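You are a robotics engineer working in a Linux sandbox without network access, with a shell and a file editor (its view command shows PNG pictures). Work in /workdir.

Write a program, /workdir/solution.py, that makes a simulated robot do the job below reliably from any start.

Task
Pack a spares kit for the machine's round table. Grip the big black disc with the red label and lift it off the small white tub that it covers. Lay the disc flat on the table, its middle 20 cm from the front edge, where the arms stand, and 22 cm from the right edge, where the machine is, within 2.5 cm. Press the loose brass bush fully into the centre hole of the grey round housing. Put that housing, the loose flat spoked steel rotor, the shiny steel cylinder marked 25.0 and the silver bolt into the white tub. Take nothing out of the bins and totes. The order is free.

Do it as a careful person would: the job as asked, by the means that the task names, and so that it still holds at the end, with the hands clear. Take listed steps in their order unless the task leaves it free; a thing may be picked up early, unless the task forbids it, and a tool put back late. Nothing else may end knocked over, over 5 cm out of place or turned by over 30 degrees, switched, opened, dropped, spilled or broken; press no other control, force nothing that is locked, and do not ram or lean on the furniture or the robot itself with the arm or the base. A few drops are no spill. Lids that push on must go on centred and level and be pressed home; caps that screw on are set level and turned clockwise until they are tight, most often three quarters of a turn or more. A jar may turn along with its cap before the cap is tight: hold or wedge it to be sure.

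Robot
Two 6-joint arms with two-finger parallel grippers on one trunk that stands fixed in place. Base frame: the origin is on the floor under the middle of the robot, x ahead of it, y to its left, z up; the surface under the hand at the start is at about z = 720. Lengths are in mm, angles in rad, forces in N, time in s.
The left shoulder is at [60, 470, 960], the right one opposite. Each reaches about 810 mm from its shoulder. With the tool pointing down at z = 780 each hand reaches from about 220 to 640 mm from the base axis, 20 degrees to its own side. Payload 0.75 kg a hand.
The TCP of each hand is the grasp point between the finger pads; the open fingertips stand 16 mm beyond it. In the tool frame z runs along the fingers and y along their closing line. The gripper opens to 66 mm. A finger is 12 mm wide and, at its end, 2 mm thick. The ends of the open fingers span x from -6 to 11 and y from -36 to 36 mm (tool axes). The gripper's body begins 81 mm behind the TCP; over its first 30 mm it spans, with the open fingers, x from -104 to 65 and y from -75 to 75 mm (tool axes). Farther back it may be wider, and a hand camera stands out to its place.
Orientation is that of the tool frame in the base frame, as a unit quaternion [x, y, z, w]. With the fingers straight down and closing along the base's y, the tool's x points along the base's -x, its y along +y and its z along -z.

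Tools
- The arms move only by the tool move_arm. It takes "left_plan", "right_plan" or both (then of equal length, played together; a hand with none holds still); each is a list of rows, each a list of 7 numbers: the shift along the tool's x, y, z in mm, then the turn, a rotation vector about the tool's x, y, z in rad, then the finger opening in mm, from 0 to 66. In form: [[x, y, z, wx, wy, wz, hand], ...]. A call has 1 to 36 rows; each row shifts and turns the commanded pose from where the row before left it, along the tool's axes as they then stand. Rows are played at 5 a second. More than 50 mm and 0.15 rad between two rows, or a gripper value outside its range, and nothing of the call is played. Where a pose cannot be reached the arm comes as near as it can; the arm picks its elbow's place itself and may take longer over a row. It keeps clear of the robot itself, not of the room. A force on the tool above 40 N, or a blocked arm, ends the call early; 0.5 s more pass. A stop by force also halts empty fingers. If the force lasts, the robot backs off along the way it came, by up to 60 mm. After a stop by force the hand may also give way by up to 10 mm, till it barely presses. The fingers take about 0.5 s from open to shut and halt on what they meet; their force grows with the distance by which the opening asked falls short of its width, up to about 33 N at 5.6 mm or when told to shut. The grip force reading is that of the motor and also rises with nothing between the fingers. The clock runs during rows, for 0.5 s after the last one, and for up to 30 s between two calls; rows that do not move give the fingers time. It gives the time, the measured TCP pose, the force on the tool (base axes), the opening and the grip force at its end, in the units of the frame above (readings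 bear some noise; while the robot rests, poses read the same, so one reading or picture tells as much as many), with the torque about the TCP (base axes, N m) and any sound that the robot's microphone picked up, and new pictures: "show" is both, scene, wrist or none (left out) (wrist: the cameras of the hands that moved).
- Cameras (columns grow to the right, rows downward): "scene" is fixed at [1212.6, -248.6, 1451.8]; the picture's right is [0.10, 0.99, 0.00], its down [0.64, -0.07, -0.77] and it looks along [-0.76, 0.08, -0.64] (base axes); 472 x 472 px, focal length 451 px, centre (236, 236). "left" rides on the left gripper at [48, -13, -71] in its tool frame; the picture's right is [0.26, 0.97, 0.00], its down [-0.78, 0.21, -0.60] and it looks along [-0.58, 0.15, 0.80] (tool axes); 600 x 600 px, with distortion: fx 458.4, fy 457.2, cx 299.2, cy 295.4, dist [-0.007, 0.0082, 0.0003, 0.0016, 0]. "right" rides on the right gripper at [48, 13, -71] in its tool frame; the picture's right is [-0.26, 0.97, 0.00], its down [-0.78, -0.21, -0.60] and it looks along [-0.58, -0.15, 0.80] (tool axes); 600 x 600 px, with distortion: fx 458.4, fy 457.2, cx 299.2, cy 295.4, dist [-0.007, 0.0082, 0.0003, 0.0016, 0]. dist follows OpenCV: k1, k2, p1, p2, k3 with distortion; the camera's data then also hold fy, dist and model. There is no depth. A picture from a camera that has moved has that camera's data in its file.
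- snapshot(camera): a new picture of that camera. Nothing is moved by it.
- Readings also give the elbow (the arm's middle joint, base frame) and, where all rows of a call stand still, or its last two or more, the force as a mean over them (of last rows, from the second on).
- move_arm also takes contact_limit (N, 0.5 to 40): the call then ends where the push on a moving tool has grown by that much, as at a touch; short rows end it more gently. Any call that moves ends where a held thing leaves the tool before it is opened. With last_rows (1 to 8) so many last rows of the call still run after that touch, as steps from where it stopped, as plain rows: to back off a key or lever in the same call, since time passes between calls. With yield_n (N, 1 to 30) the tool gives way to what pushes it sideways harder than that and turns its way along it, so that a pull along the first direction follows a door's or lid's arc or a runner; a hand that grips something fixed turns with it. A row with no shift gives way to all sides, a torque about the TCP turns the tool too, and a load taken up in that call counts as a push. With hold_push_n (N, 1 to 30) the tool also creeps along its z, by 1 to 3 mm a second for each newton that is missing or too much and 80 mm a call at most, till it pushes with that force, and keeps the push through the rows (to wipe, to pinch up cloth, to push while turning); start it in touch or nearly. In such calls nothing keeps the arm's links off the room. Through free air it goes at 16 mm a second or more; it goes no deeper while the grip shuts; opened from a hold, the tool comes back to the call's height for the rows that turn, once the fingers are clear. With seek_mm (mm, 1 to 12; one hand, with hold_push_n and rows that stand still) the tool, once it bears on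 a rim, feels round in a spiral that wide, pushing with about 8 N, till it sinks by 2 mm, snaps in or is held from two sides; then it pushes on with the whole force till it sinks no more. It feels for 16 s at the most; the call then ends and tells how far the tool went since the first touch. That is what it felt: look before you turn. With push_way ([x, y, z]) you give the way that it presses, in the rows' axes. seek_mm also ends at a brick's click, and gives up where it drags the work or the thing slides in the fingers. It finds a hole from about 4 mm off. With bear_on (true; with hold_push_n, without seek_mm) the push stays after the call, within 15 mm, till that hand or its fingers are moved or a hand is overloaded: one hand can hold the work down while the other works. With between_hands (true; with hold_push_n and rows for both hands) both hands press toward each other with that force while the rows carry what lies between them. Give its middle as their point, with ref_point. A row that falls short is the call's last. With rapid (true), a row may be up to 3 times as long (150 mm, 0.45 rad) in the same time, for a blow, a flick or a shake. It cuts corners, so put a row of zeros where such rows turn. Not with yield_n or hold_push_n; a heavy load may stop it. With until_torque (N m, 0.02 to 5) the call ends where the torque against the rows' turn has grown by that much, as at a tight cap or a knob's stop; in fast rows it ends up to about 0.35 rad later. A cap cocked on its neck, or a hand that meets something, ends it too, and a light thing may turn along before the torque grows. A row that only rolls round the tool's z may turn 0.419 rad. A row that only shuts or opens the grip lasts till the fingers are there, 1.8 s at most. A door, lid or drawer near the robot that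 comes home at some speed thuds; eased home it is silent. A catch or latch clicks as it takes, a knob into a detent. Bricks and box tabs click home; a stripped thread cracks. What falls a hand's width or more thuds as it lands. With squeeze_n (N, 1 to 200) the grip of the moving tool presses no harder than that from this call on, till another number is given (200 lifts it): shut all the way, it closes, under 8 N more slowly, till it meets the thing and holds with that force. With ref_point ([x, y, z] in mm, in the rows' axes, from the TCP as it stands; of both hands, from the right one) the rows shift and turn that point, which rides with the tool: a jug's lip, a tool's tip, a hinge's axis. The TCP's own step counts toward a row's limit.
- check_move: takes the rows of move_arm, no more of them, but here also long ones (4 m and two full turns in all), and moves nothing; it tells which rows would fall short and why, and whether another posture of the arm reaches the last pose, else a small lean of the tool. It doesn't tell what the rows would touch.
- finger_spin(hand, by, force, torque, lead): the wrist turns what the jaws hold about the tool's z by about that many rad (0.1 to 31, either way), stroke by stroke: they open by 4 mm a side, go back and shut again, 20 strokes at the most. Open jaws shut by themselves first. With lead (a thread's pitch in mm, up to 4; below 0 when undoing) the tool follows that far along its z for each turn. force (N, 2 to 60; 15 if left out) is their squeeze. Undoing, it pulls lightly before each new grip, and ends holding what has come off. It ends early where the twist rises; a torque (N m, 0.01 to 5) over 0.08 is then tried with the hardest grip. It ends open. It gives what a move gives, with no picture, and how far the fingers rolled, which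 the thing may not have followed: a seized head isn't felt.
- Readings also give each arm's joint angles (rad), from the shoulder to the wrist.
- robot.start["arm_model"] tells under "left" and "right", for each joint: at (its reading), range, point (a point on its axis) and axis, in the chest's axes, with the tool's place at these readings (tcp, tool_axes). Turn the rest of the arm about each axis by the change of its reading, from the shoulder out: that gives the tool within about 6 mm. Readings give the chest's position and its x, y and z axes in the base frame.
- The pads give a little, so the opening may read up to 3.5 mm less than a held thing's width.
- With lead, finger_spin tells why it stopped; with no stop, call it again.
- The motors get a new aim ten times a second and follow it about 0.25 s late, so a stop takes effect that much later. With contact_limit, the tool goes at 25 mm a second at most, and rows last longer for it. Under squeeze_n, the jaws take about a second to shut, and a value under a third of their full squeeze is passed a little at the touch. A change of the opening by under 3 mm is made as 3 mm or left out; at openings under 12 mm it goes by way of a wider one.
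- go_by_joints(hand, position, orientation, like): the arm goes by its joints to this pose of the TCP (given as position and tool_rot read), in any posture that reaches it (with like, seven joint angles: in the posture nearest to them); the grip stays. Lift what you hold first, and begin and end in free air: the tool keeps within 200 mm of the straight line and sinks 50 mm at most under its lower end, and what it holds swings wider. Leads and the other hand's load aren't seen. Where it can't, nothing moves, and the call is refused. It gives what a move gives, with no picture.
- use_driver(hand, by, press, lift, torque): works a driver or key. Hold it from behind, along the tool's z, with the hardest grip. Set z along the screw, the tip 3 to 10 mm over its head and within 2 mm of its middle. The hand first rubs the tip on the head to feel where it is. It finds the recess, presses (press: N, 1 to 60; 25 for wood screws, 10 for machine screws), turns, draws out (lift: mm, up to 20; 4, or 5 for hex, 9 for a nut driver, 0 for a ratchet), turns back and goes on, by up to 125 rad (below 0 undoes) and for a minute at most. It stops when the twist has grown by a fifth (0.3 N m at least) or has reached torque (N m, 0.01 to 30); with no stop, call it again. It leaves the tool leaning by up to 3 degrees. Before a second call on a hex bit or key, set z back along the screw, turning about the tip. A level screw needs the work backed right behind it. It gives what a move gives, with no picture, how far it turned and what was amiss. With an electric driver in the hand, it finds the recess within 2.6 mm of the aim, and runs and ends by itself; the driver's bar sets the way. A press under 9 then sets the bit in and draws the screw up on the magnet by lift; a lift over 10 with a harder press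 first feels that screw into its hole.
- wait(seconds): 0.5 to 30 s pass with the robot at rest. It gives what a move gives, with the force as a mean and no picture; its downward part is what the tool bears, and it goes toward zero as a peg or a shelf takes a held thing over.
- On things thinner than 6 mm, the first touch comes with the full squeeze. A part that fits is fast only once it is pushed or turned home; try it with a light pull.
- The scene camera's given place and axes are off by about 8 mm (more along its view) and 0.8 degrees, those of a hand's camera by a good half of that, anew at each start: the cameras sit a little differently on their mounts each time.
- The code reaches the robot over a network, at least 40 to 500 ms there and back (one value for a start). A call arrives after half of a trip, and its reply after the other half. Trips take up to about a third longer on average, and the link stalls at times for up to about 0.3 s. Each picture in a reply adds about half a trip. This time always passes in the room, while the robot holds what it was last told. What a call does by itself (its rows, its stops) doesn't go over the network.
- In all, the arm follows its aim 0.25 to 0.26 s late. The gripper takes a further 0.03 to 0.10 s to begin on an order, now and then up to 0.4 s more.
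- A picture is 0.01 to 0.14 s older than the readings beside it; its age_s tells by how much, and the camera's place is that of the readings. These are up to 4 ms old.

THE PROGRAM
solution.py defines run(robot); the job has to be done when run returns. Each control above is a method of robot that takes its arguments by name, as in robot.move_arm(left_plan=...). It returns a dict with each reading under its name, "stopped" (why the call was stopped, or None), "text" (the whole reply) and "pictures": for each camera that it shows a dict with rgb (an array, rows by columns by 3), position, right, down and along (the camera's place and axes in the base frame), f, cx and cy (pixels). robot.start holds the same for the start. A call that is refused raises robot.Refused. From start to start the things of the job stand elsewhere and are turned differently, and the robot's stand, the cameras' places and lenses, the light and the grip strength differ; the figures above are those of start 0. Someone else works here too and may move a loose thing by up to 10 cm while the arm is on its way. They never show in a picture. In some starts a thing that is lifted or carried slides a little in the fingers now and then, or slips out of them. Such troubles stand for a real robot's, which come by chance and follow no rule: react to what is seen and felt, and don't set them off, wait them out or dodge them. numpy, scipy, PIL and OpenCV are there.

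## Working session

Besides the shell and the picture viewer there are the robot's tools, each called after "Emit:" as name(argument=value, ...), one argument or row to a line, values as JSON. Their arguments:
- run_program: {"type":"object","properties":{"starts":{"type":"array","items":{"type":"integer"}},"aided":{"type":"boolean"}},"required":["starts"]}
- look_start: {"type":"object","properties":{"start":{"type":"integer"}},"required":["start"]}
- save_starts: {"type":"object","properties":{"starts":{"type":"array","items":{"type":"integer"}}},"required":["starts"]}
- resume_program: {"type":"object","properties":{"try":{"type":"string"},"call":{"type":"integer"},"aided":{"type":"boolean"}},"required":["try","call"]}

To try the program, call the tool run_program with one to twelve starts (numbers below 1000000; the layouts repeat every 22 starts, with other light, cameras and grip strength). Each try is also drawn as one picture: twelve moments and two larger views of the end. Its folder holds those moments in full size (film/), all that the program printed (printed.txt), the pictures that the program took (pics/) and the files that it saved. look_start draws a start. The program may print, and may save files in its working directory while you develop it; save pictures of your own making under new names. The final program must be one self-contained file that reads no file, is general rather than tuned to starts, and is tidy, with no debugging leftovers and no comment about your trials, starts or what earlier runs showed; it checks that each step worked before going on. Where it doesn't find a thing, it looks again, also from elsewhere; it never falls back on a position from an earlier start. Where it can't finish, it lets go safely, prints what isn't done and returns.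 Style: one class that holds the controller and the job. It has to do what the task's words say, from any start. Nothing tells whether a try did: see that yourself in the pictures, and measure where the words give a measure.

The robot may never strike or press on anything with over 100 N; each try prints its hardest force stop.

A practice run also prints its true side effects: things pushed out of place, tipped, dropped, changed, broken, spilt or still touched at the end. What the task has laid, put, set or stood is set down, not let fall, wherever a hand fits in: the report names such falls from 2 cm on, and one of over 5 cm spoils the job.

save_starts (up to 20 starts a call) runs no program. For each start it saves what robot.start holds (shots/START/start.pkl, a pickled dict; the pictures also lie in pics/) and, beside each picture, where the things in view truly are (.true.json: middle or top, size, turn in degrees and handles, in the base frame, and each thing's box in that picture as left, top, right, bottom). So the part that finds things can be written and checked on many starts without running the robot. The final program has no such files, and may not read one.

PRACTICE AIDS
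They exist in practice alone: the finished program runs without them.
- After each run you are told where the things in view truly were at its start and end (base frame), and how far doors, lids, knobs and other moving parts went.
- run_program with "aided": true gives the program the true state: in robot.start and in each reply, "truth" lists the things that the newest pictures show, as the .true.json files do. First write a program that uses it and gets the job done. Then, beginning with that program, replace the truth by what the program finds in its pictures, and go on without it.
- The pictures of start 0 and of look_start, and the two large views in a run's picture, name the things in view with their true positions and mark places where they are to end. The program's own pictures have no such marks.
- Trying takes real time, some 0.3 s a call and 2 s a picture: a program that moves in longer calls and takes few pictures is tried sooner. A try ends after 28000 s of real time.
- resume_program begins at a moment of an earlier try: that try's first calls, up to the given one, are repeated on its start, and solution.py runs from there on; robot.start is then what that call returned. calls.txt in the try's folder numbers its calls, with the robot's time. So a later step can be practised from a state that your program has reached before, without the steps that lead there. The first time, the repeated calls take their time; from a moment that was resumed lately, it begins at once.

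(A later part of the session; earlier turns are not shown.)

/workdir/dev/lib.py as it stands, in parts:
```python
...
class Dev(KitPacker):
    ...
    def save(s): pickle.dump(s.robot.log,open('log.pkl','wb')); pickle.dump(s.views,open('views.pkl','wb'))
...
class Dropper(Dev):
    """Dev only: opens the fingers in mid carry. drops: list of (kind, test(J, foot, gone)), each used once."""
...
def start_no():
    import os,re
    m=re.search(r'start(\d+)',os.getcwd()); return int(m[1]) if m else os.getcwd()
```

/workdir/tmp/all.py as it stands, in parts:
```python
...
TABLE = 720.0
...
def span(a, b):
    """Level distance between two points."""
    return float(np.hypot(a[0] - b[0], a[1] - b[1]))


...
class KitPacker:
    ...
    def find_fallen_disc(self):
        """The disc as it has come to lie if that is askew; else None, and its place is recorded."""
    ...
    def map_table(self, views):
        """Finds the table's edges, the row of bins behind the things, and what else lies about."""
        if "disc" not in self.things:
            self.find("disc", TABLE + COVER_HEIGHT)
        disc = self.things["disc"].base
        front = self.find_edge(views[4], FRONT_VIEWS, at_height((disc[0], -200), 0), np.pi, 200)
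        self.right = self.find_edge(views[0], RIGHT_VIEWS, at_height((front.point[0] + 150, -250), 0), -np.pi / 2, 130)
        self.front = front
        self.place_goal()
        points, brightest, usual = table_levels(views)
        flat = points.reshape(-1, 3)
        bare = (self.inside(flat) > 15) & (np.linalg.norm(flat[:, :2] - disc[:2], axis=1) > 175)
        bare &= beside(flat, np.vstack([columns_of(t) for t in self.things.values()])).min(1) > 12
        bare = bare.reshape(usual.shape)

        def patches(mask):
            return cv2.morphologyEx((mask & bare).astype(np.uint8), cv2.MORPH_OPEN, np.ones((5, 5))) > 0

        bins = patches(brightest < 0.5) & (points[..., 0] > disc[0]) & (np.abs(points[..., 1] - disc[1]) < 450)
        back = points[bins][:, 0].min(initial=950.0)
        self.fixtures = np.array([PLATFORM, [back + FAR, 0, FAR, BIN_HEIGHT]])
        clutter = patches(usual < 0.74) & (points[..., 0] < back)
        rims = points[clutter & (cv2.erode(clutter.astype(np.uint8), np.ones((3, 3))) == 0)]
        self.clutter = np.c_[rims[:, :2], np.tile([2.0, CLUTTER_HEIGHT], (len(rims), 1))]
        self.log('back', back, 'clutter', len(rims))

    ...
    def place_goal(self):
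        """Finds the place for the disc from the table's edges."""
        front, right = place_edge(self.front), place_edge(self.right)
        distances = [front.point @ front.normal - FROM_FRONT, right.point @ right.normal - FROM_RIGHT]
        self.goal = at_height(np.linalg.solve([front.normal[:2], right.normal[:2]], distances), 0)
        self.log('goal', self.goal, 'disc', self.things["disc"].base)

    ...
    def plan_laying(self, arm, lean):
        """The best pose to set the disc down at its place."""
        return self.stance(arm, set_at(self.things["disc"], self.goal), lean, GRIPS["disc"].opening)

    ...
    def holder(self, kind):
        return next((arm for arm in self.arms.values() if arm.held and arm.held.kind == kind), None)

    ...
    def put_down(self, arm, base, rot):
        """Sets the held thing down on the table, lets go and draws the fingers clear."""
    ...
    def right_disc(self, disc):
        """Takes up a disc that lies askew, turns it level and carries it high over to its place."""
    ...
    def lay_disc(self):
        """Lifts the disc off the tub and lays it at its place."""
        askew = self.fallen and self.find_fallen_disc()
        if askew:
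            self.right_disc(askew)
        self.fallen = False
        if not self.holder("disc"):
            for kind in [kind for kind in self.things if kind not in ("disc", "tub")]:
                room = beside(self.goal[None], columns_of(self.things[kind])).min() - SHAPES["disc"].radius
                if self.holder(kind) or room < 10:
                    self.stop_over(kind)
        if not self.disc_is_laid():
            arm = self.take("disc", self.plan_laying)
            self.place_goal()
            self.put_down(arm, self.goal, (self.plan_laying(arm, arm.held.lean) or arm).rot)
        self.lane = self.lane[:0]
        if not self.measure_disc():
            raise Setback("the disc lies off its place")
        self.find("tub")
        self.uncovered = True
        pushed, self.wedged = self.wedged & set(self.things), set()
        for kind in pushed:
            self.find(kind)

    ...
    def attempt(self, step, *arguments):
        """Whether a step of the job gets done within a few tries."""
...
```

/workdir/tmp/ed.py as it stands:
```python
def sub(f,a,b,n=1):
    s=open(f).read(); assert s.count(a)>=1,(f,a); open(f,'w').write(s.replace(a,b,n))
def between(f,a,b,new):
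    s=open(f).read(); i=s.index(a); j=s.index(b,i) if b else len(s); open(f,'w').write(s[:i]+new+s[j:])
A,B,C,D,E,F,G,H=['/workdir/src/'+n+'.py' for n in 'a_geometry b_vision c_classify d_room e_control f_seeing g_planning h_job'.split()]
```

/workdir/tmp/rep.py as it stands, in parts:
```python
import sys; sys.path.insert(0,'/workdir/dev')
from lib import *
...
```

Emit:
run_program(
  starts=[300,322,344,366,332,354,325,347,323,345,324,330],
)

```text
start 300: the program ran to its end; ended at 210 s after 66 calls; force stops 0; side effects: weigh tub was pushed out of place; picture: runs/046_start300/film.png
truly, at the start (base frame, mm): disc middle [494.0, 0.0, 773.0], turned -90.0 degrees; stores table top [320.0, -50.0, 720.0], turned -90.0 degrees; tall housing middle [272.0, 138.0, 735.0], turned -44.0 degrees; rotor middle [354.0, 278.0, 726.0], turned 41.0 degrees; weighing tub middle [494.0, 0.0, 750.0], turned -90.0 degrees; setting master middle [483.0, 218.0, 732.0], turned -142.0 degrees; bolt middle [273.0, 0.0, 729.0], turned 126.0 degrees; parts scale middle [434.0, 480.0, 729.0], turned -90.0 degrees; brass bush middle [384.0, 160.0, 726.0], turned -90.0 degrees; machine cleaner bottle trigger middle [800.0, 439.0, 900.0], turned to -0.0 degrees (shut 0.0, open 20.0); brass bush middle [745.0, 245.0, 743.0], turned -90.0 degrees; finished housing middle [745.0, 245.0, 737.0], turned -90.0 degrees; machine cleaner bottle middle [800.0, 408.0, 832.0], turned -90.0 degrees; tote middle [785.0, 175.0, 815.0], turned -90.0 degrees; brass bush middle [745.0, 175.0, 743.0], turned -40.0 degrees; finished housing middle [745.0, 175.0, 737.0], turned -40.0 degrees
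truly, at the end (base frame, mm): disc middle [313.0, -272.0, 748.0], turned -40.0 degrees; stores table top [320.0, -50.0, 720.0], turned -90.0 degrees; tall housing middle [272.0, 138.0, 735.0], turned -44.0 degrees; rotor middle [354.0, 278.0, 726.0], turned 41.0 degrees; weighing tub middle [440.0, -59.0, 750.0], turned -90.0 degrees; setting master middle [483.0, 218.0, 732.0], turned -142.0 degrees; bolt middle [273.0, 0.0, 729.0], turned 126.0 degrees; parts scale tare button middle [348.0, 425.0, 739.0], slid to -0.0 (shut 0.0, open 2.0); parts scale middle [434.0, 480.0, 729.0], turned -90.0 degrees; brass bush middle [384.0, 160.0, 726.0], turned -90.0 degrees; ink pad middle [440.0, 690.0, 728.0], turned -90.0 degrees; rotor middle [718.0, -90.0, 730.0], turned -65.0 degrees; bin middle [750.0, -90.0, 800.0], turned -90.0 degrees; rotor middle [718.0, -150.0, 730.0], turned -40.0 degrees; rotor middle [718.0, -30.0, 730.0], turned -90.0 degrees; batch card middle [220.0, 740.0, 720.0], turned -90.0 degrees
truly, parts that move: machine cleaner bottle trigger turns from 0 (shut) to 20 (open) degrees: -0 at the start, -0 to -0 on the way, -0 at the end; parts scale tare button slides from 0 (shut) to 2 (open) mm: -0 at the start, -0 to -0 on the way, -0 at the end
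Setback: the disc lies off its place

start 322: the program ran to its end; ended at 151 s after 46 calls; force stops 0; side effects: weigh tub was pushed out of place; picture: runs/046_start322/film.png
truly, at the start (base frame, mm): disc middle [494.0, 0.0, 773.0], turned -90.0 degrees; stores table top [320.0, -50.0, 720.0], turned -90.0 degrees; tall housing middle [272.0, 138.0, 735.0], turned -44.0 degrees; rotor middle [354.0, 278.0, 726.0], turned 41.0 degrees; weighing tub middle [494.0, 0.0, 750.0], turned -90.0 degrees; setting master middle [483.0, 218.0, 732.0], turned -142.0 degrees; bolt middle [273.0, 0.0, 729.0], turned 126.0 degrees; brass bush middle [384.0, 160.0, 726.0], turned -90.0 degrees; parts scale tare button middle [348.0, 425.0, 739.0], slid to -0.0 (shut 0.0, open 2.0)
truly, at the end (base frame, mm): disc middle [321.0, -281.0, 748.0], turned -146.0 degrees; stores table top [320.0, -50.0, 720.0], turned -90.0 degrees; tall housing middle [272.0, 138.0, 735.0], turned -44.0 degrees; rotor middle [354.0, 278.0, 726.0], turned 41.0 degrees; weighing tub middle [442.0, -60.0, 750.0], turned -90.0 degrees; setting master middle [483.0, 218.0, 732.0], turned -142.0 degrees; bolt middle [273.0, 0.0, 729.0], turned 126.0 degrees; parts scale tare button middle [348.0, 425.0, 739.0], slid to -0.0 (shut 0.0, open 2.0); parts scale middle [434.0, 480.0, 729.0], turned -90.0 degrees; brass bush middle [384.0, 160.0, 726.0], turned -90.0 degrees; ink pad middle [440.0, 690.0, 728.0], turned -90.0 degrees; rotor middle [718.0, -90.0, 730.0], turned -65.0 degrees; rotor middle [718.0, -150.0, 730.0], turned -40.0 degrees; bin middle [750.0, -90.0, 800.0], turned -90.0 degrees; rotor middle [718.0, -30.0, 730.0], turned -90.0 degrees; batch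 card middle [220.0, 740.0, 720.0], turned -90.0 degrees
truly, parts that move: parts scale tare button slides from 0 (shut) to 2 (open) mm: -0 at the start, -0 to -0 on the way, -0 at the end

start 344: the program ran to its end; ended at 142 s after 46 calls; force stops 0; side effects: weigh tub was pushed out of place; picture: runs/046_start344/film.png
truly, at the start (base frame, mm): disc middle [494.0, 0.0, 773.0], turned -90.0 degrees; stores table top [320.0, -50.0, 720.0], turned -90.0 degrees; tall housing middle [272.0, 138.0, 735.0], turned -44.0 degrees; rotor middle [354.0, 278.0, 726.0], turned 41.0 degrees; weighing tub middle [494.0, 0.0, 750.0], turned -90.0 degrees; setting master middle [483.0, 218.0, 732.0], turned -142.0 degrees; bolt middle [273.0, 0.0, 729.0], turned 126.0 degrees; parts scale tare button middle [348.0, 425.0, 739.0], slid to -0.0 (shut 0.0, open 2.0); brass bush middle [384.0, 160.0, 726.0], turned -90.0 degrees; parts scale middle [434.0, 480.0, 729.0], turned -90.0 degrees; machine cleaner bottle trigger middle [800.0, 439.0, 900.0], turned to -0.0 degrees (shut 0.0, open 20.0); tote middle [785.0, 175.0, 815.0], turned -90.0 degrees; brass bush middle [745.0, 175.0, 743.0], turned -40.0 degrees; machine cleaner bottle middle [800.0, 408.0, 832.0], turned -90.0 degrees
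truly, at the end (base frame, mm): disc middle [312.0, -287.0, 748.0], turned -145.0 degrees; stores table top [320.0, -50.0, 720.0], turned -90.0 degrees; tall housing middle [272.0, 138.0, 735.0], turned -44.0 degrees; rotor middle [354.0, 278.0, 726.0], turned 41.0 degrees; weighing tub middle [439.0, -60.0, 750.0], turned -90.0 degrees; setting master middle [483.0, 218.0, 732.0], turned -142.0 degrees; bolt middle [273.0, 0.0, 729.0], turned 126.0 degrees; parts scale tare button middle [348.0, 425.0, 739.0], slid to -0.0 (shut 0.0, open 2.0); parts scale middle [434.0, 480.0, 729.0], turned -90.0 degrees; brass bush middle [384.0, 160.0, 726.0], turned -90.0 degrees; ink pad middle [440.0, 690.0, 728.0], turned -90.0 degrees; rotor middle [718.0, -90.0, 730.0], turned -65.0 degrees; rotor middle [718.0, -150.0, 730.0], turned -40.0 degrees; bin middle [750.0, -90.0, 800.0], turned -90.0 degrees; rotor middle [718.0, -30.0, 730.0], turned -90.0 degrees
truly, parts that move: parts scale tare button slides from 0 (shut) to 2 (open) mm: -0 at the start, -0 to -0 on the way, -0 at the end; machine cleaner bottle trigger turns from 0 (shut) to 20 (open) degrees: -0 at the start, -0 to -0 on the way, -0 at the end

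start 366: the program ran to its end; ended at 157 s after 46 calls; force stops 0; side effects: weigh tub was pushed out of place; picture: runs/046_start366/film.png
truly, at the start (base frame, mm): disc middle [494.0, 0.0, 773.0], turned -90.0 degrees; stores table top [320.0, -50.0, 720.0], turned -90.0 degrees; tall housing middle [272.0, 138.0, 735.0], turned -44.0 degrees; rotor middle [354.0, 278.0, 726.0], turned 41.0 degrees; weighing tub middle [494.0, 0.0, 750.0], turned -90.0 degrees; setting master middle [483.0, 218.0, 732.0], turned -142.0 degrees; bolt middle [273.0, 0.0, 729.0], turned 126.0 degrees; brass bush middle [384.0, 160.0, 726.0], turned -90.0 degrees; parts scale tare button middle [348.0, 425.0, 739.0], slid to -0.0 (shut 0.0, open 2.0); parts scale middle [434.0, 480.0, 729.0], turned -90.0 degrees; machine cleaner bottle trigger middle [800.0, 439.0, 900.0], turned to -0.0 degrees (shut 0.0, open 20.0); finished housing middle [745.0, 245.0, 737.0], turned -90.0 degrees; tote middle [785.0, 175.0, 815.0], turned -90.0 degrees; brass bush middle [745.0, 175.0, 743.0], turned -40.0 degrees; finished housing middle [745.0, 175.0, 737.0], turned -40.0 degrees; machine cleaner bottle middle [800.0, 408.0, 832.0], turned -90.0 degrees
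truly, at the end (base frame, mm): disc middle [321.0, -279.0, 748.0], turned -145.0 degrees; stores table top [320.0, -50.0, 720.0], turned -90.0 degrees; tall housing middle [272.0, 138.0, 735.0], turned -44.0 degrees; rotor middle [354.0, 278.0, 726.0], turned 41.0 degrees; weighing tub middle [440.0, -57.0, 750.0], turned -90.0 degrees; setting master middle [483.0, 218.0, 732.0], turned -142.0 degrees; bolt middle [273.0, 0.0, 729.0], turned 126.0 degrees; parts scale tare button middle [348.0, 425.0, 739.0], slid to -0.0 (shut 0.0, open 2.0); parts scale middle [434.0, 480.0, 729.0], turned -90.0 degrees; brass bush middle [384.0, 160.0, 726.0], turned -90.0 degrees; rotor middle [718.0, -90.0, 730.0], turned -65.0 degrees; rotor middle [718.0, -150.0, 730.0], turned -40.0 degrees; bin middle [750.0, -90.0, 800.0], turned -90.0 degrees; batch card middle [220.0, 740.0, 720.0], turned -90.0 degrees; rotor middle [718.0, -30.0, 730.0], turned -90.0 degrees
truly, parts that move: parts scale tare button slides from 0 (shut) to 2 (open) mm: -0 at the start, -0 to -0 on the way, -0 at the end; machine cleaner bottle trigger turns from 0 (shut) to 20 (open) degrees: -0 at the start, -0 to -0 on the way, -0 at the end

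start 332: the program ran to its end; ended at 153 s after 47 calls; force stops 0; side effects: weigh tub was pushed out of place; disc was let fall 3 cm into its place; picture: runs/046_start332/film.png
truly, at the start (base frame, mm): disc middle [522.0, 0.0, 773.0], turned -90.0 degrees; stores table top [320.0, -50.0, 720.0], turned -90.0 degrees; tall housing middle [324.0, 77.0, 735.0], turned -18.0 degrees; rotor middle [323.0, 299.0, 726.0], turned 15.0 degrees; weighing tub middle [522.0, 0.0, 750.0], turned -90.0 degrees; setting master middle [495.0, 266.0, 732.0], turned 134.0 degrees; bolt middle [402.0, 32.0, 729.0], turned -117.0 degrees; brass bush middle [412.0, 160.0, 726.0], turned -90.0 degrees; parts scale tare button middle [376.0, 425.0, 739.0], slid to -0.0 (shut 0.0, open 2.0); parts scale middle [462.0, 480.0, 729.0], turned -90.0 degrees; rotor middle [718.0, -90.0, 730.0], turned -65.0 degrees; bin middle [750.0, -90.0, 800.0], turned -90.0 degrees; machine cleaner bottle trigger middle [800.0, 439.0, 900.0], turned to -0.0 degrees (shut 0.0, open 20.0); rotor middle [718.0, -150.0, 730.0], turned -40.0 degrees
truly, at the end (base frame, mm): disc middle [326.0, -289.0, 748.0], turned -55.0 degrees; stores table top [320.0, -50.0, 720.0], turned -90.0 degrees; tall housing middle [324.0, 77.0, 735.0], turned -18.0 degrees; rotor middle [323.0, 299.0, 726.0], turned 15.0 degrees; weighing tub middle [453.0, -71.0, 750.0], turned -90.0 degrees; setting master middle [495.0, 266.0, 732.0], turned 134.0 degrees; bolt middle [402.0, 32.0, 729.0], turned -117.0 degrees; parts scale tare button middle [376.0, 425.0, 739.0], slid to -0.0 (shut 0.0, open 2.0); parts scale middle [462.0, 480.0, 729.0], turned -90.0 degrees; brass bush middle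 [412.0, 160.0, 726.0], turned -90.0 degrees; rotor middle [718.0, -150.0, 730.0], turned -40.0 degrees; rotor middle [718.0, -90.0, 730.0], turned -65.0 degrees; bin middle [750.0, -90.0, 800.0], turned -90.0 degrees
truly, parts that move: parts scale tare button slides from 0 (shut) to 2 (open) mm: -0 at the start, -0 to -0 on the way, -0 at the end; machine cleaner bottle trigger turns from 0 (shut) to 20 (open) degrees: -0 at the start, -0 to -0 on the way, -0 at the end
Setback: the right arm was stopped in row 34 (right hand): the held thing left the tool; the commanded pose is now the measured one

start 354: the program ran to its end; ended at 145 s after 47 calls; force stops 0; side effects: weigh tub was pushed out of place; picture: runs/046_start354/film.png
truly, at the start (base frame, mm): disc middle [522.0, 0.0, 773.0], turned -90.0 degrees; stores table top [320.0, -50.0, 720.0], turned -90.0 degrees; tall housing middle [324.0, 77.0, 735.0], turned -18.0 degrees; rotor middle [323.0, 299.0, 726.0], turned 15.0 degrees; weighing tub middle [522.0, 0.0, 750.0], turned -90.0 degrees; setting master middle [495.0, 266.0, 732.0], turned 134.0 degrees; bolt middle [402.0, 32.0, 729.0], turned -117.0 degrees; brass bush middle [412.0, 160.0, 726.0], turned -90.0 degrees; parts scale tare button middle [376.0, 425.0, 739.0], slid to -0.0 (shut 0.0, open 2.0)
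truly, at the end (base frame, mm): disc middle [317.0, -285.0, 748.0], turned -55.0 degrees; stores table top [320.0, -50.0, 720.0], turned -90.0 degrees; tall housing middle [324.0, 77.0, 735.0], turned -18.0 degrees; rotor middle [323.0, 299.0, 726.0], turned 15.0 degrees; weighing tub middle [462.0, -81.0, 750.0], turned -90.0 degrees; setting master middle [495.0, 266.0, 732.0], turned 134.0 degrees; bolt middle [402.0, 32.0, 729.0], turned -117.0 degrees; parts scale tare button middle [376.0, 425.0, 739.0], slid to -0.0 (shut 0.0, open 2.0); parts scale middle [462.0, 480.0, 729.0], turned -90.0 degrees; brass bush middle [412.0, 160.0, 726.0], turned -90.0 degrees; rotor middle [718.0, -150.0, 730.0], turned -40.0 degrees; bin middle [750.0, -90.0, 800.0], turned -90.0 degrees
truly, parts that move: parts scale tare button slides from 0 (shut) to 2 (open) mm: -0 at the start, -0 to -0 on the way, -0 at the end

start 325: the program ran to its end; ended at 168 s after 48 calls; force stops 0; side effects: weigh tub was pushed out of place; picture: runs/046_start325/film.png
truly, at the start (base frame, mm): disc middle [521.0, 0.0, 773.0], turned -90.0 degrees; stores table top [320.0, -50.0, 720.0], turned -90.0 degrees; tall housing middle [260.0, 100.0, 735.0], turned 147.0 degrees; rotor middle [402.0, 344.0, 726.0], turned 144.0 degrees; weighing tub middle [521.0, 0.0, 750.0], turned -90.0 degrees; setting master middle [489.0, 295.0, 732.0], turned -71.0 degrees; bolt middle [269.0, 3.0, 729.0], turned -136.0 degrees; brass bush middle [411.0, 160.0, 726.0], turned -90.0 degrees; parts scale tare button middle [375.0, 425.0, 739.0], slid to -0.0 (shut 0.0, open 2.0); parts scale middle [461.0, 480.0, 729.0], turned -90.0 degrees
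truly, at the end (base frame, mm): disc middle [322.0, -284.0, 748.0], turned -146.0 degrees; stores table top [320.0, -50.0, 720.0], turned -90.0 degrees; tall housing middle [260.0, 100.0, 735.0], turned 147.0 degrees; rotor middle [402.0, 344.0, 726.0], turned 144.0 degrees; weighing tub middle [450.0, -71.0, 750.0], turned -89.0 degrees; setting master middle [489.0, 295.0, 732.0], turned -71.0 degrees; bolt middle [269.0, 3.0, 729.0], turned -136.0 degrees; parts scale tare button middle [375.0, 425.0, 739.0], slid to -0.0 (shut 0.0, open 2.0); parts scale middle [461.0, 480.0, 729.0], turned -90.0 degrees; brass bush middle [411.0, 160.0, 726.0], turned -90.0 degrees; ink pad middle [440.0, 690.0, 728.0], turned -90.0 degrees; rotor middle [718.0, -90.0, 730.0], turned -65.0 degrees; bin middle [750.0, -90.0, 800.0], turned -90.0 degrees; rotor middle [718.0, -30.0, 730.0], turned -90.0 degrees; batch card middle [220.0, 740.0, 720.0], turned -90.0 degrees
truly, parts that move: parts scale tare button slides from 0 (shut) to 2 (open) mm: -0 at the start, -0 to -0 on the way, -0 at the end

start 347: the program ran to its end; ended at 139 s after 46 calls; force stops 0; side effects: weigh tub was pushed out of place; picture: runs/046_start347/film.png
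truly, at the start (base frame, mm): disc middle [521.0, 0.0, 773.0], turned -90.0 degrees; stores table top [320.0, -50.0, 720.0], turned -90.0 degrees; tall housing middle [260.0, 100.0, 735.0], turned 147.0 degrees; rotor middle [402.0, 344.0, 726.0], turned 144.0 degrees; weighing tub middle [521.0, 0.0, 750.0], turned -90.0 degrees; setting master middle [489.0, 295.0, 732.0], turned -71.0 degrees; bolt middle [269.0, 3.0, 729.0], turned -136.0 degrees; brass bush middle [411.0, 160.0, 726.0], turned -90.0 degrees; parts scale tare button middle [375.0, 425.0, 739.0], slid to -0.0 (shut 0.0, open 2.0); parts scale middle [461.0, 480.0, 729.0], turned -90.0 degrees
truly, at the end (base frame, mm): disc middle [323.0, -283.0, 748.0], turned -55.0 degrees; stores table top [320.0, -50.0, 720.0], turned -90.0 degrees; tall housing middle [260.0, 100.0, 735.0], turned 147.0 degrees; rotor middle [402.0, 344.0, 726.0], turned 144.0 degrees; weighing tub middle [452.0, -70.0, 750.0], turned -90.0 degrees; setting master middle [489.0, 295.0, 732.0], turned -71.0 degrees; bolt middle [269.0, 3.0, 729.0], turned -136.0 degrees; parts scale tare button middle [375.0, 425.0, 739.0], slid to -0.0 (shut 0.0, open 2.0); parts scale middle [461.0, 480.0, 729.0], turned -90.0 degrees; brass bush middle [411.0, 160.0, 726.0], turned -90.0 degrees; ink pad middle [440.0, 690.0, 728.0], turned -90.0 degrees; rotor middle [718.0, -90.0, 730.0], turned -65.0 degrees; rotor middle [718.0, -150.0, 730.0], turned -40.0 degrees; bin middle [750.0, -90.0, 800.0], turned -90.0 degrees; rotor middle [718.0, -30.0, 730.0], turned -90.0 degrees
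truly, parts that move: parts scale tare button slides from 0 (shut) to 2 (open) mm: -0 at the start, -0 to -0 on the way, -0 at the end

start 323: the program ran to its end; ended at 143 s after 46 calls; force stops 0; side effects: weigh tub was pushed out of place; picture: runs/046_start323/film.png
truly, at the start (base frame, mm): disc middle [521.0, -50.0, 773.0], turned -90.0 degrees; stores table top [370.0, -100.0, 720.0], turned -90.0 degrees; tall housing middle [294.0, 66.0, 735.0], turned -10.0 degrees; rotor middle [390.0, 250.0, 726.0], turned -50.0 degrees; weighing tub middle [521.0, -50.0, 750.0], turned -90.0 degrees; setting master middle [543.0, 226.0, 732.0], turned -140.0 degrees; bolt middle [362.0, -172.0, 729.0], turned -120.0 degrees; brass bush middle [411.0, 110.0, 726.0], turned -90.0 degrees; parts scale tare button middle [375.0, 375.0, 739.0], slid to -0.0 (shut 0.0, open 2.0); parts scale middle [461.0, 430.0, 729.0], turned -90.0 degrees
truly, at the end (base frame, mm): disc middle [367.0, -334.0, 748.0], turned -155.0 degrees; stores table top [370.0, -100.0, 720.0], turned -90.0 degrees; tall housing middle [294.0, 66.0, 735.0], turned -10.0 degrees; rotor middle [390.0, 250.0, 726.0], turned -50.0 degrees; weighing tub middle [472.0, -97.0, 750.0], turned -90.0 degrees; setting master middle [543.0, 226.0, 732.0], turned -140.0 degrees; bolt middle [362.0, -172.0, 729.0], turned -120.0 degrees; parts scale tare button middle [375.0, 375.0, 739.0], slid to -0.0 (shut 0.0, open 2.0); parts scale middle [461.0, 430.0, 729.0], turned -90.0 degrees; brass bush middle [411.0, 110.0, 726.0], turned -90.0 degrees; ink pad middle [490.0, 640.0, 728.0], turned -90.0 degrees; rotor middle [768.0, -200.0, 730.0], turned -40.0 degrees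; bin middle [800.0, -140.0, 800.0], turned -90.0 degrees
truly, parts that move: parts scale tare button slides from 0 (shut) to 2 (open) mm: -0 at the start, -0 to -0 on the way, -0 at the end

start 345: the program ran to its end; ended at 146 s after 46 calls; force stops 0; side effects: weigh tub was pushed out of place; picture: runs/046_start345/film.png
truly, at the start (base frame, mm): disc middle [521.0, -50.0, 773.0], turned -90.0 degrees; stores table top [370.0, -100.0, 720.0], turned -90.0 degrees; tall housing middle [294.0, 66.0, 735.0], turned -10.0 degrees; rotor middle [390.0, 250.0, 726.0], turned -50.0 degrees; weighing tub middle [521.0, -50.0, 750.0], turned -90.0 degrees; setting master middle [543.0, 226.0, 732.0], turned -140.0 degrees; bolt middle [362.0, -172.0, 729.0], turned -120.0 degrees; brass bush middle [411.0, 110.0, 726.0], turned -90.0 degrees; parts scale tare button middle [375.0, 375.0, 739.0], slid to -0.0 (shut 0.0, open 2.0); parts scale middle [461.0, 430.0, 729.0], turned -90.0 degrees
truly, at the end (base frame, mm): disc middle [368.0, -332.0, 748.0], turned -155.0 degrees; stores table top [370.0, -100.0, 720.0], turned -90.0 degrees; tall housing middle [294.0, 66.0, 735.0], turned -10.0 degrees; rotor middle [390.0, 250.0, 726.0], turned -50.0 degrees; weighing tub middle [470.0, -98.0, 750.0], turned -90.0 degrees; setting master middle [543.0, 226.0, 732.0], turned -140.0 degrees; bolt middle [362.0, -172.0, 729.0], turned -120.0 degrees; parts scale tare button middle [375.0, 375.0, 739.0], slid to -0.0 (shut 0.0, open 2.0); parts scale middle [461.0, 430.0, 729.0], turned -90.0 degrees; brass bush middle [411.0, 110.0, 726.0], turned -90.0 degrees; ink pad middle [490.0, 640.0, 728.0], turned -90.0 degrees;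 bin middle [800.0, -140.0, 800.0], turned -90.0 degrees
truly, parts that move: parts scale tare button slides from 0 (shut) to 2 (open) mm: -0 at the start, -0 to -0 on the way, -0 at the end

start 324: the program ran to its end; ended at 143 s after 46 calls; force stops 0; side effects: none; picture: runs/046_start324/film.png
truly, at the start (base frame, mm): disc middle [478.0, -50.0, 773.0], turned -90.0 degrees; tall housing middle [348.0, 28.0, 735.0], turned 3.0 degrees; rotor middle [400.0, 282.0, 726.0], turned -13.0 degrees; weighing tub middle [478.0, -50.0, 750.0], turned -90.0 degrees; setting master middle [537.0, 151.0, 732.0], turned -132.0 degrees; bolt middle [336.0, -190.0, 729.0], turned -88.0 degrees; brass bush middle [368.0, 110.0, 726.0], turned -90.0 degrees; parts scale tare button middle [332.0, 375.0, 739.0], slid to -0.0 (shut 0.0, open 2.0); parts scale middle [418.0, 430.0, 729.0], turned -90.0 degrees
truly, at the end (base frame, mm): disc middle [521.0, -329.0, 748.0], turned -118.0 degrees; stores table top [520.0, -100.0, 720.0], turned -90.0 degrees; tall housing middle [348.0, 28.0, 735.0], turned 3.0 degrees; rotor middle [400.0, 282.0, 726.0], turned -13.0 degrees; weighing tub middle [443.0, -83.0, 750.0], turned -90.0 degrees; setting master middle [537.0, 151.0, 732.0], turned -132.0 degrees; bolt middle [336.0, -190.0, 729.0], turned -88.0 degrees; parts scale tare button middle [332.0, 375.0, 739.0], slid to -0.0 (shut 0.0, open 2.0); parts scale middle [418.0, 430.0, 729.0], turned -90.0 degrees; brass bush middle [368.0, 110.0, 726.0], turned -90.0 degrees; batch card middle [420.0, 690.0, 720.0], turned -90.0 degrees
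truly, parts that move: parts scale tare button slides from 0 (shut) to 2 (open) mm: -0 at the start, -0 to -0 on the way, -0 at the end

start 330: the program ran to its end; ended at 140 s after 46 calls; force stops 0; side effects: none; picture: runs/046_start330/film.png
truly, at the start (base frame, mm): disc middle [540.0, -162.0, 773.0], turned -90.0 degrees; tall housing middle [369.0, -25.0, 735.0], turned -38.0 degrees; rotor middle [528.0, 176.0, 726.0], turned -58.0 degrees; weighing tub middle [540.0, -162.0, 750.0], turned -90.0 degrees; setting master middle [475.0, 62.0, 732.0], turned -155.0 degrees; bolt middle [365.0, -327.0, 729.0], turned 2.0 degrees; brass bush middle [430.0, -2.0, 726.0], turned -90.0 degrees; parts scale tare button middle [394.0, 263.0, 739.0], slid to -0.0 (shut 0.0, open 2.0); parts scale middle [480.0, 318.0, 729.0], turned -90.0 degrees
truly, at the end (base frame, mm): disc middle [522.0, -380.0, 748.0], turned -111.0 degrees; stores table top [520.0, -150.0, 720.0], turned -90.0 degrees; tall housing middle [369.0, -25.0, 735.0], turned -38.0 degrees; rotor middle [528.0, 176.0, 726.0], turned -58.0 degrees; weighing tub middle [514.0, -179.0, 750.0], turned -90.0 degrees; setting master middle [475.0, 62.0, 732.0], turned -155.0 degrees; bolt middle [365.0, -327.0, 729.0], turned 2.0 degrees; brass bush middle [430.0, -2.0, 726.0], turned -90.0 degrees; parts scale tare button middle [394.0, 263.0, 739.0], slid to -0.0 (shut 0.0, open 2.0); parts scale middle [480.0, 318.0, 729.0], turned -90.0 degrees; batch card middle [420.0, 640.0, 720.0], turned -90.0 degrees; ink pad middle [640.0, 590.0, 728.0], turned -90.0 degrees
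truly, parts that move: parts scale tare button slides from 0 (shut) to 2 (open) mm: -0 at the start, -0 to -0 on the way, -0 at the end
```

```bash
cd /workdir; for d in runs/046_*; do echo "== $d"; grep "goal\|see disc\|SETBACK" $d/out.txt | cut -c1-110 | sed 's/truth None//' | tail -n 7; done; grep -B6 -A3 SETBACK runs/046_start332/out.txt | cut -c1-170
```

```text
== runs/046_start300
[44] goal [ 308.9 -284.6  720. ] disc [ 284.1 -285.6  719.9]
[44] SETBACK the disc lies off its place
[48]   see disc [ 285.  -285.5  719.6] yaw -0 fit 1.00 view 0.47 
[54] goal [ 308.4 -284.7  720. ] disc [ 284.8 -285.8  720. ]
[62]   see disc [ 307.5 -280.1  719.7] yaw 0 fit 1.00 view 1.00 
[64]   see disc [ 306.2 -280.2  721. ] yaw -0 fit 0.90 view 0.91 
[64] goal [ 310.5 -284.6  720. ] disc [ 306.1 -279.8  720.1]
== runs/046_start322
[22] goal [ 317.6 -285.5  720. ] disc [497.3  -6.8 745. ]
[26]   see disc [496.5  -6.5 744.8] yaw 0 fit 0.98 view 0.38 
[33] goal [ 318.4 -284.8  720. ] disc [497.3  -6.8 745. ]
[42]   see disc [ 319.6 -285.1  719.6] yaw 0 fit 1.00 view 0.92 
[44]   see disc [ 317.7 -284.2  718.7] yaw 0 fit 0.90 view 0.78 
[44] goal [ 317.9 -284.4  720. ] disc [ 318.9 -284.6  719.8]
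== runs/046_start323
[22] goal [ 374.9 -330.7  720. ] disc [522.3 -41.8 745. ]
[26]   see disc [522.7 -42.5 745.4] yaw -0 fit 0.97 view 0.40 
[33] goal [ 374.6 -331.1  720. ] disc [522.3 -41.9 745.1]
[42]   see disc [ 373.3 -331.8  721.4] yaw -0 fit 1.00 view 0.99 
[44]   see disc [ 372.  -332.1  720.2] yaw -0 fit 1.00 view 0.44 
[44] goal [ 375.9 -329.7  720. ] disc [ 372.4 -331.6  720. ]
== runs/046_start324
[22] goal [ 517.8 -329.3  720. ] disc [474.2 -47.5 745. ]
[26]   see disc [473.3 -48.8 747.2] yaw -0 fit 1.00 view 0.41 
[34] goal [ 518.8 -328.   720. ] disc [474.1 -47.5 745.4]
[42]   see disc [ 520.2 -326.   720.3] yaw -0 fit 1.00 view 1.00 
[44]   see disc [ 520.7 -325.2  720.1] yaw -0 fit 1.00 view 0.14 
[44] goal [ 518.6 -328.2  720. ] disc [ 520.6 -325.6  720. ]
== runs/046_start325
[22] goal [ 333.1 -281.6  720. ] disc [529.5  -1.8 745. ]
[26]   see disc [533.1  -4.2 746.6] yaw -0 fit 0.91 view 0.36 
[35] goal [ 330.3 -284.6  720. ] disc [529.6  -1.6 745.2]
[44]   see disc [ 328.2 -285.5  720.3] yaw -0 fit 1.00 view 0.96 
[46]   see disc [ 328.3 -286.2  719.1] yaw 0 fit 0.84 view 0.76 
[46] goal [ 328.7 -284.4  720. ] disc [ 328.3 -286.1  719.9]
== runs/046_start330
[22] goal [ 521.3 -375.1  720. ] disc [ 534.4 -159.4  745. ]
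[26]   see disc [ 536.5 -156.7  742.4] yaw 0 fit 1.00 view 0.40 
[33] goal [ 519.4 -377.3  720. ] disc [ 535.1 -158.7  744.7]
[42]   see disc [ 519.3 -377.8  718.5] yaw 0 fit 1.00 view 0.96 
[44]   see disc NONE 
[44] goal [ 519.4 -377.4  720. ] disc [ 519.  -377.7  719.9]
== runs/046_start332
[26]   see disc [531.8  -0.2 743.5] yaw 0 fit 0.95 view 0.36 
[33] goal [ 327.5 -285.3  720. ] disc [530.9  -1.9 744.6]
[35] SETBACK the right arm was stopped in row 34 (right hand): the held thing left the tool; the commanded pos
[41]   see disc [ 332.6 -290.5  719. ] yaw 0 fit 1.00 view 1.00 
[43]   see disc [ 332.8 -290.7  719.2] yaw 0 fit 1.00 view 1.00 
[45]   see disc [ 330.  -292.   718.4] yaw 0 fit 0.92 view 0.71 
[45] goal [ 327.1 -284.1  720. ] disc [ 331.3 -291.2  719.8]
== runs/046_start344
[22] goal [ 313.1 -287.6  720. ] disc [499.6  -5.8 745. ]
[26]   see disc [498.6  -4.2 744. ] yaw 0 fit 0.98 view 0.46 
[33] goal [ 314.5 -287.4  720. ] disc [499.7  -5.8 744.8]
[42]   see disc [ 312.4 -290.9  721. ] yaw -0 fit 1.00 view 0.92 
[44]   see disc [ 310.1 -290.8  720.9] yaw -0 fit 0.93 view 0.83 
[44] goal [ 321.8 -287.   720. ] disc [ 311.7 -290.8  719.9]
== runs/046_start345
[22] goal [ 376.3 -330.5  720. ] disc [523.  -41.6 745. ]
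[26]   see disc [522.7 -44.1 745.1] yaw -0 fit 1.00 view 0.40 
[34] goal [ 377.  -329.6  720. ] disc [522.6 -42.4 745. ]
[42]   see disc [ 375.1 -329.   720.9] yaw -0 fit 1.00 view 1.00 
[44]   see disc [ 374.1 -327.9  719.9] yaw 0 fit 1.00 view 0.47 
[44] goal [ 378.2 -329.4  720. ] disc [ 374.8 -328.3  719.9]
== runs/046_start347
[22] goal [ 329.9 -282.1  720. ] disc [530.2  -2.7 745. ]
[26]   see disc [533.2  -3.5 745.9] yaw -0 fit 0.99 view 0.36 
[33] goal [ 327.6 -284.7  720. ] disc [530.5  -2.4 745.1]
[42]   see disc [ 329.  -284.5  720.6] yaw -0 fit 1.00 view 0.96 
[44]   see disc [ 328.3 -285.3  719.7] yaw 0 fit 0.89 view 0.78 
[44] goal [ 327.8 -284.   720. ] disc [ 328.5 -284.8  720. ]
== runs/046_start354
[22] goal [ 324.7 -284.2  720. ] disc [529.6  -2.4 745. ]
[26]   see disc [531.3  -1.7 745.1] yaw 0 fit 0.94 view 0.43 
[34] goal [ 323.4 -285.8  720. ] disc [529.9  -2.  745. ]
[43]   see disc [ 323.3 -287.1  720. ] yaw -0 fit 1.00 view 0.94 
[45]   see disc [ 321.2 -288.2  720.3] yaw -0 fit 0.82 view 0.79 
[45] goal [ 325.7 -284.4  720. ] disc [ 321.9 -287.1  720. ]
== runs/046_start366
[22] goal [ 317.2 -283.3  720. ] disc [497.3  -7.5 745. ]
[26]   see disc [496.6  -7.9 746.1] yaw -0 fit 0.99 view 0.38 
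[34] goal [ 318.3 -282.7  720. ] disc [497.3  -7.5 745.2]
[42]   see disc [ 317.7 -283.7  720.4] yaw -0 fit 1.00 view 0.94 
[44]   see disc [ 317.5 -281.3  719.9] yaw 0 fit 0.81 view 0.82 
[44] goal [ 319.5 -283.9  720. ] disc [ 318.3 -282.7  719.9]
[27]   mv r t 93.7 to [513. -19. 843.] err [-2.  -0.6 -2.2] D 535 F [-4.7, -4.7, -2.5] gap 45.9  
[28]   mv r t 95.6 to [519. -14. 830.] err [-0.1  1.   0.7] D 544 F [2.2, 2.8, -1.1] gap 45.9  
[29]   mv r t 98.0 to [528.  -5. 810.] err [-0.4 -0.7  0.7] D 554 F [-9.0, -8.0, -1.7] gap 45.9  
[32]   mv r t 106.3 to [457. -76. 811.] err [0.8 1.2 0.3] D 456 F [9.1, 11.0, 0.8] gap 21.9 disc 
[33]   mv r t 108.6 to [457. -76. 825.] err [ 0.7  0.1 -4.9] D 456 F [1.8, 0.8, -10.7] gap 21.9 disc 
[33] goal [ 327.5 -285.3  720. ] disc [530.9  -1.9 744.6]
[35] SETBACK the right arm was stopped in row 34 (right hand): the held thing left the tool; the commanded pose is now the measured one
[38]   mv r t 122.9 to [ 330. -285.  820.] err [-0.4  0.1  0.7] D 261 F [0.9, -1.8, -4.2] gap 12.0  
[40]   mv r t 131.6 to [ 316. -256. 1029.] err [-1.9 -0.6 -0. ] D 488 F [-1.3, -0.4, -0.6] gap 66.0  
[41]   see disc [ 332.6 -290.5  719. ] yaw 0 fit 1.00 view 1.00 truth None
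```

```bash
cd /workdir/tmp; cat t67.py; python3 t67.py '0[34]*' 2>&1 | tail -70; cat ../runs/043_start305/printed.txt | head -5; ls ../runs/043_start305
```

```text
import pickle,numpy as np,glob,os,sys,re
NAME={'disc':'disc','housing':'tall housing','bushed housing':'tall housing','bush':'brass bush','cylinder':'setting master','rotor':'rotor','bolt':'bolt','tub':'weighing tub'}
for d in sorted(glob.glob('runs/'+sys.argv[1])):
    if not os.path.exists(d+'/log.pkl'): continue
    t=open(d+'/out.txt').read()
    ms=list(re.finditer(r'\[(\d+)\] SETBACK the (\w+) arm was stopped in row (\d+).*left the tool',t))
    if not ms: continue
    L=pickle.load(open(f'{d}/log.pkl','rb'))
    for m in ms:
        i=int(m[1])-1; h=m[2]; kind=re.findall(r'grip (.*?) (?:left|right) lean',t[:m.start()])[-1]
        j=i-1
        while L[j][2].get(h+'_finger_gap',0)<62 and not (L[j][0]=='move_arm' and L[j][1].get(h+'_plan',[[0]*7])[-1][6]>0): j-=1
        g=L[j+2][2]; r=L[i][2]; p0=np.array(g[h+'_position']); p=np.array(r[h+'_position'])
        tr=[x for x in (L[i+2][2].get('truth') or []) if x['name']==NAME[kind] and x['centre'][0]<700]
        print(d[5:],kind,'dt %.1f'%(r['t']-g['t']),'moved',(p-p0).round(),'->',[(x['centre'],x['tilt']) for x in tr[:1]])
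Setback: the right arm was stopped in row 18 (right hand): the held thing left the tool; the commanded pose is now the measured one
Setback: the bolt is nowhere to be seen
Setback: no hand gets at the bolt
Setback: the bolt is nowhere to be seen
Setback: no hand gets at the bolt
calls.txt
film
film.png
pics
printed.txt
solution.py
```

```bash
cd /workdir; python3 tmp/t67.py '0[234]*' 2>&1 | tail -70; echo; grep -l "left the tool" runs/0[34]*/printed.txt | wc -l; ls -d runs/03[4-9]* runs/04[23]* | wc -l; grep -c "left the tool" runs/03[4-9]*/printed.txt runs/04[23]*/printed.txt | grep -v ":0"
```

```text
025_start8 cylinder dt 6.1 moved [ 54. -58.  62.] -> [([312.0, -3.0, 732.0], 0)]
025_start8 cylinder dt 2.4 moved [-2.  1. 17.] -> [([311.0, -4.0, 732.0], 0)]
025_start8 rotor dt 5.5 moved [ 68. -70.  52.] -> [([308.0, -6.0, 726.0], 0)]
027_start6 bushed housing dt 5.5 moved [ 65. -54.  33.] -> [([381.0, -56.0, 735.0], 0)]
028_start6 bushed housing dt 4.8 moved [-23. -91.  19.] -> [([352.0, 25.0, 735.0], 0)]
028_start6 rotor dt 7.5 moved [ 127. -104.   74.] -> [([444.0, -101.0, 726.0], 0)]
029_start15 rotor dt 4.4 moved [14. -9. 34.] -> [([302.0, 11.0, 726.0], 0)]
030_start19 bolt dt 5.3 moved [-2. 30. 53.] -> [([368.0, -78.0, 728.0], 60)]
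030_start19 cylinder dt 5.0 moved [  3.  -2. 101.] -> [([268.0, 59.0, 732.0], 0)]
030_start21 bushed housing dt 2.5 moved [ 0.  1. 14.] -> [([338.0, -10.0, 735.0], 0)]
031_start8 rotor dt 5.8 moved [  1. -19.  74.] -> [([404.0, -4.0, 726.0], 0)]
031_start8 rotor dt 1.9 moved [-1. -1. 16.] -> [([403.0, -6.0, 726.0], 0)]
032_start21 bolt dt 2.4 moved [ 0.  0. 14.] -> [([559.0, -240.0, 729.0], 0)]
034_start220 bolt dt 1.9 moved [ 1.  0. 12.] -> [([366.0, -329.0, 729.0], 0)]
034_start220 bolt dt 1.5 moved [3. 1. 9.] -> [([367.0, -333.0, 729.0], 0)]
034_start220 bolt dt 1.4 moved [2. 1. 7.] -> [([368.0, -334.0, 729.0], 0)]
034_start220 bolt dt 1.8 moved [ 0. -1. 10.] -> [([368.0, -336.0, 729.0], 0)]
034_start223 cylinder dt 5.7 moved [ 20. -31.  61.] -> [([399.0, -47.0, 732.0], 0)]
034_start223 rotor dt 6.2 moved [-105. -140.   18.] -> [([402.0, 96.0, 726.0], 0)]
034_start223 rotor dt 5.6 moved [-69. -93.  20.] -> [([345.0, 19.0, 726.0], 0)]
035_start228 cylinder dt 5.6 moved [-91. -98.  24.] -> [([418.0, 51.0, 732.0], 0)]
035_start233 cylinder dt 5.1 moved [ 14. -15.  61.] -> [([403.0, -62.0, 732.0], 0)]
035_start234 rotor dt 4.8 moved [-1. -1. 74.] -> [([261.0, 27.0, 726.0], 0)]
037_start231 bolt dt 2.4 moved [-0.  1. 15.] -> [([353.0, -170.0, 727.0], 60)]
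037_start238 disc dt 12.5 moved [ -12. -199.   -0.] -> [([428.0, -274.0, 748.0], 0)]
037_start238 rotor dt 5.4 moved [  7. -94.  19.] -> [([283.0, 129.0, 726.0], 0)]
038_start246 rotor dt 7.5 moved [ 98. -83.  77.] -> [([395.0, -59.0, 726.0], 0)]
038_start249 bush dt 5.3 moved [-31. -81.  20.] -> [([364.0, 72.0, 726.0], 0)]
038_start249 rotor dt 4.6 moved [ 11. -11.  13.] -> [([327.0, -3.0, 726.0], 0)]
039_start254 bolt dt 4.5 moved [ 2.  2. 71.] -> [([453.0, -95.0, 727.0], 60)]
039_start258 cylinder dt 2.3 moved [ 2. -2. 18.] -> [([539.0, 151.0, 732.0], 0)]
039_start261 bolt dt 3.9 moved [-1.  7. 26.] -> [([339.0, -112.0, 729.0], 0)]
041_start254 bolt dt 4.5 moved [ 2.  2. 71.] -> [([453.0, -95.0, 727.0], 60)]
042_start272 cylinder dt 5.5 moved [-74. -80.  23.] -> [([435.0, 75.0, 732.0], 0)]
042_start272 rotor dt 4.2 moved [  6. -10.  33.] -> [([298.0, 7.0, 726.0], 0)]
042_start273 cylinder dt 4.5 moved [-12.  11.  22.] -> [([547.0, 60.0, 732.0], 0)]
042_start273 cylinder dt 4.6 moved [ 10. -24.  41.] -> [([406.0, -62.0, 732.0], 0)]
042_start273 rotor dt 5.6 moved [ 63. -88.  34.] -> [([369.0, -59.0, 726.0], 0)]
042_start273 rotor dt 2.3 moved [ 0.  0. 16.] -> [([370.0, -59.0, 726.0], 0)]
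042_start273 rotor dt 2.6 moved [-0. -0. 13.] -> [([369.0, -62.0, 726.0], 0)]
045_start305 disc dt 14.9 moved [-125. -165.   64.] -> [([405.0, -170.0, 748.0], 0)]
046_start332 disc dt 15.9 moved [-198. -282.    0.] -> []

31
71
runs/034_start220/printed.txt:4
runs/034_start223/printed.txt:3
runs/035_start228/printed.txt:1
runs/035_start233/printed.txt:1
runs/035_start234/printed.txt:1
runs/037_start231/printed.txt:1
runs/037_start238/printed.txt:2
runs/038_start246/printed.txt:1
runs/038_start249/printed.txt:2
runs/039_start254/printed.txt:1
runs/039_start258/printed.txt:1
runs/039_start261/printed.txt:1
runs/042_start272/printed.txt:2
runs/042_start273/printed.txt:5
runs/043_start300/printed.txt:1
runs/043_start301/printed.txt:2
runs/043_start305/printed.txt:1
```

```bash
cd /workdir/tmp; python3 - <<'E'
from ed import *
sub(H,'''        disc = self.things["disc"]
        return not self.holder("disc") and disc.level == TABLE and span(disc.base, self.goal) < 14
''','''        disc = self.things["disc"]
        return not (self.holder("disc") or self.fallen) and disc.level == TABLE and span(disc.base, self.goal) < 14
''')
sub(H,'''        askew = self.fallen and self.find_fallen_disc()
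        if askew:
            self.right_disc(askew)
        self.fallen = False
''','''        askew = self.fallen and not self.holder("disc") and self.find_fallen_disc()
        if askew:
            self.right_disc(askew)
''')
sub(H,'''            self.place_goal()
            self.put_down(arm, self.goal, (self.plan_laying(arm, arm.held.lean) or arm).rot)
''','''            self.put_down(arm, self.goal, (self.plan_laying(arm, arm.held.lean) or arm).rot)
            self.fallen = False
''')
E
cd /workdir; cat > solution.py <<'E'
import sys; sys.path.insert(0,'/workdir/dev')
import lib
from lib import *
def run(robot):
    n=start_no(); J=Dropper(robot)
    try:
        off=[12,25,35,45,55,70,85,100,115,130][n%10]
        J.drops=[('disc',lambda J,foot,gone: span(foot,J.things['tub'].base)>off)]
        J.attempt(J.survey); J.attempt(J.lay_disc) and J.attempt(J.return_tub)
    finally: J.save()
E
```

```text
(no output)
```

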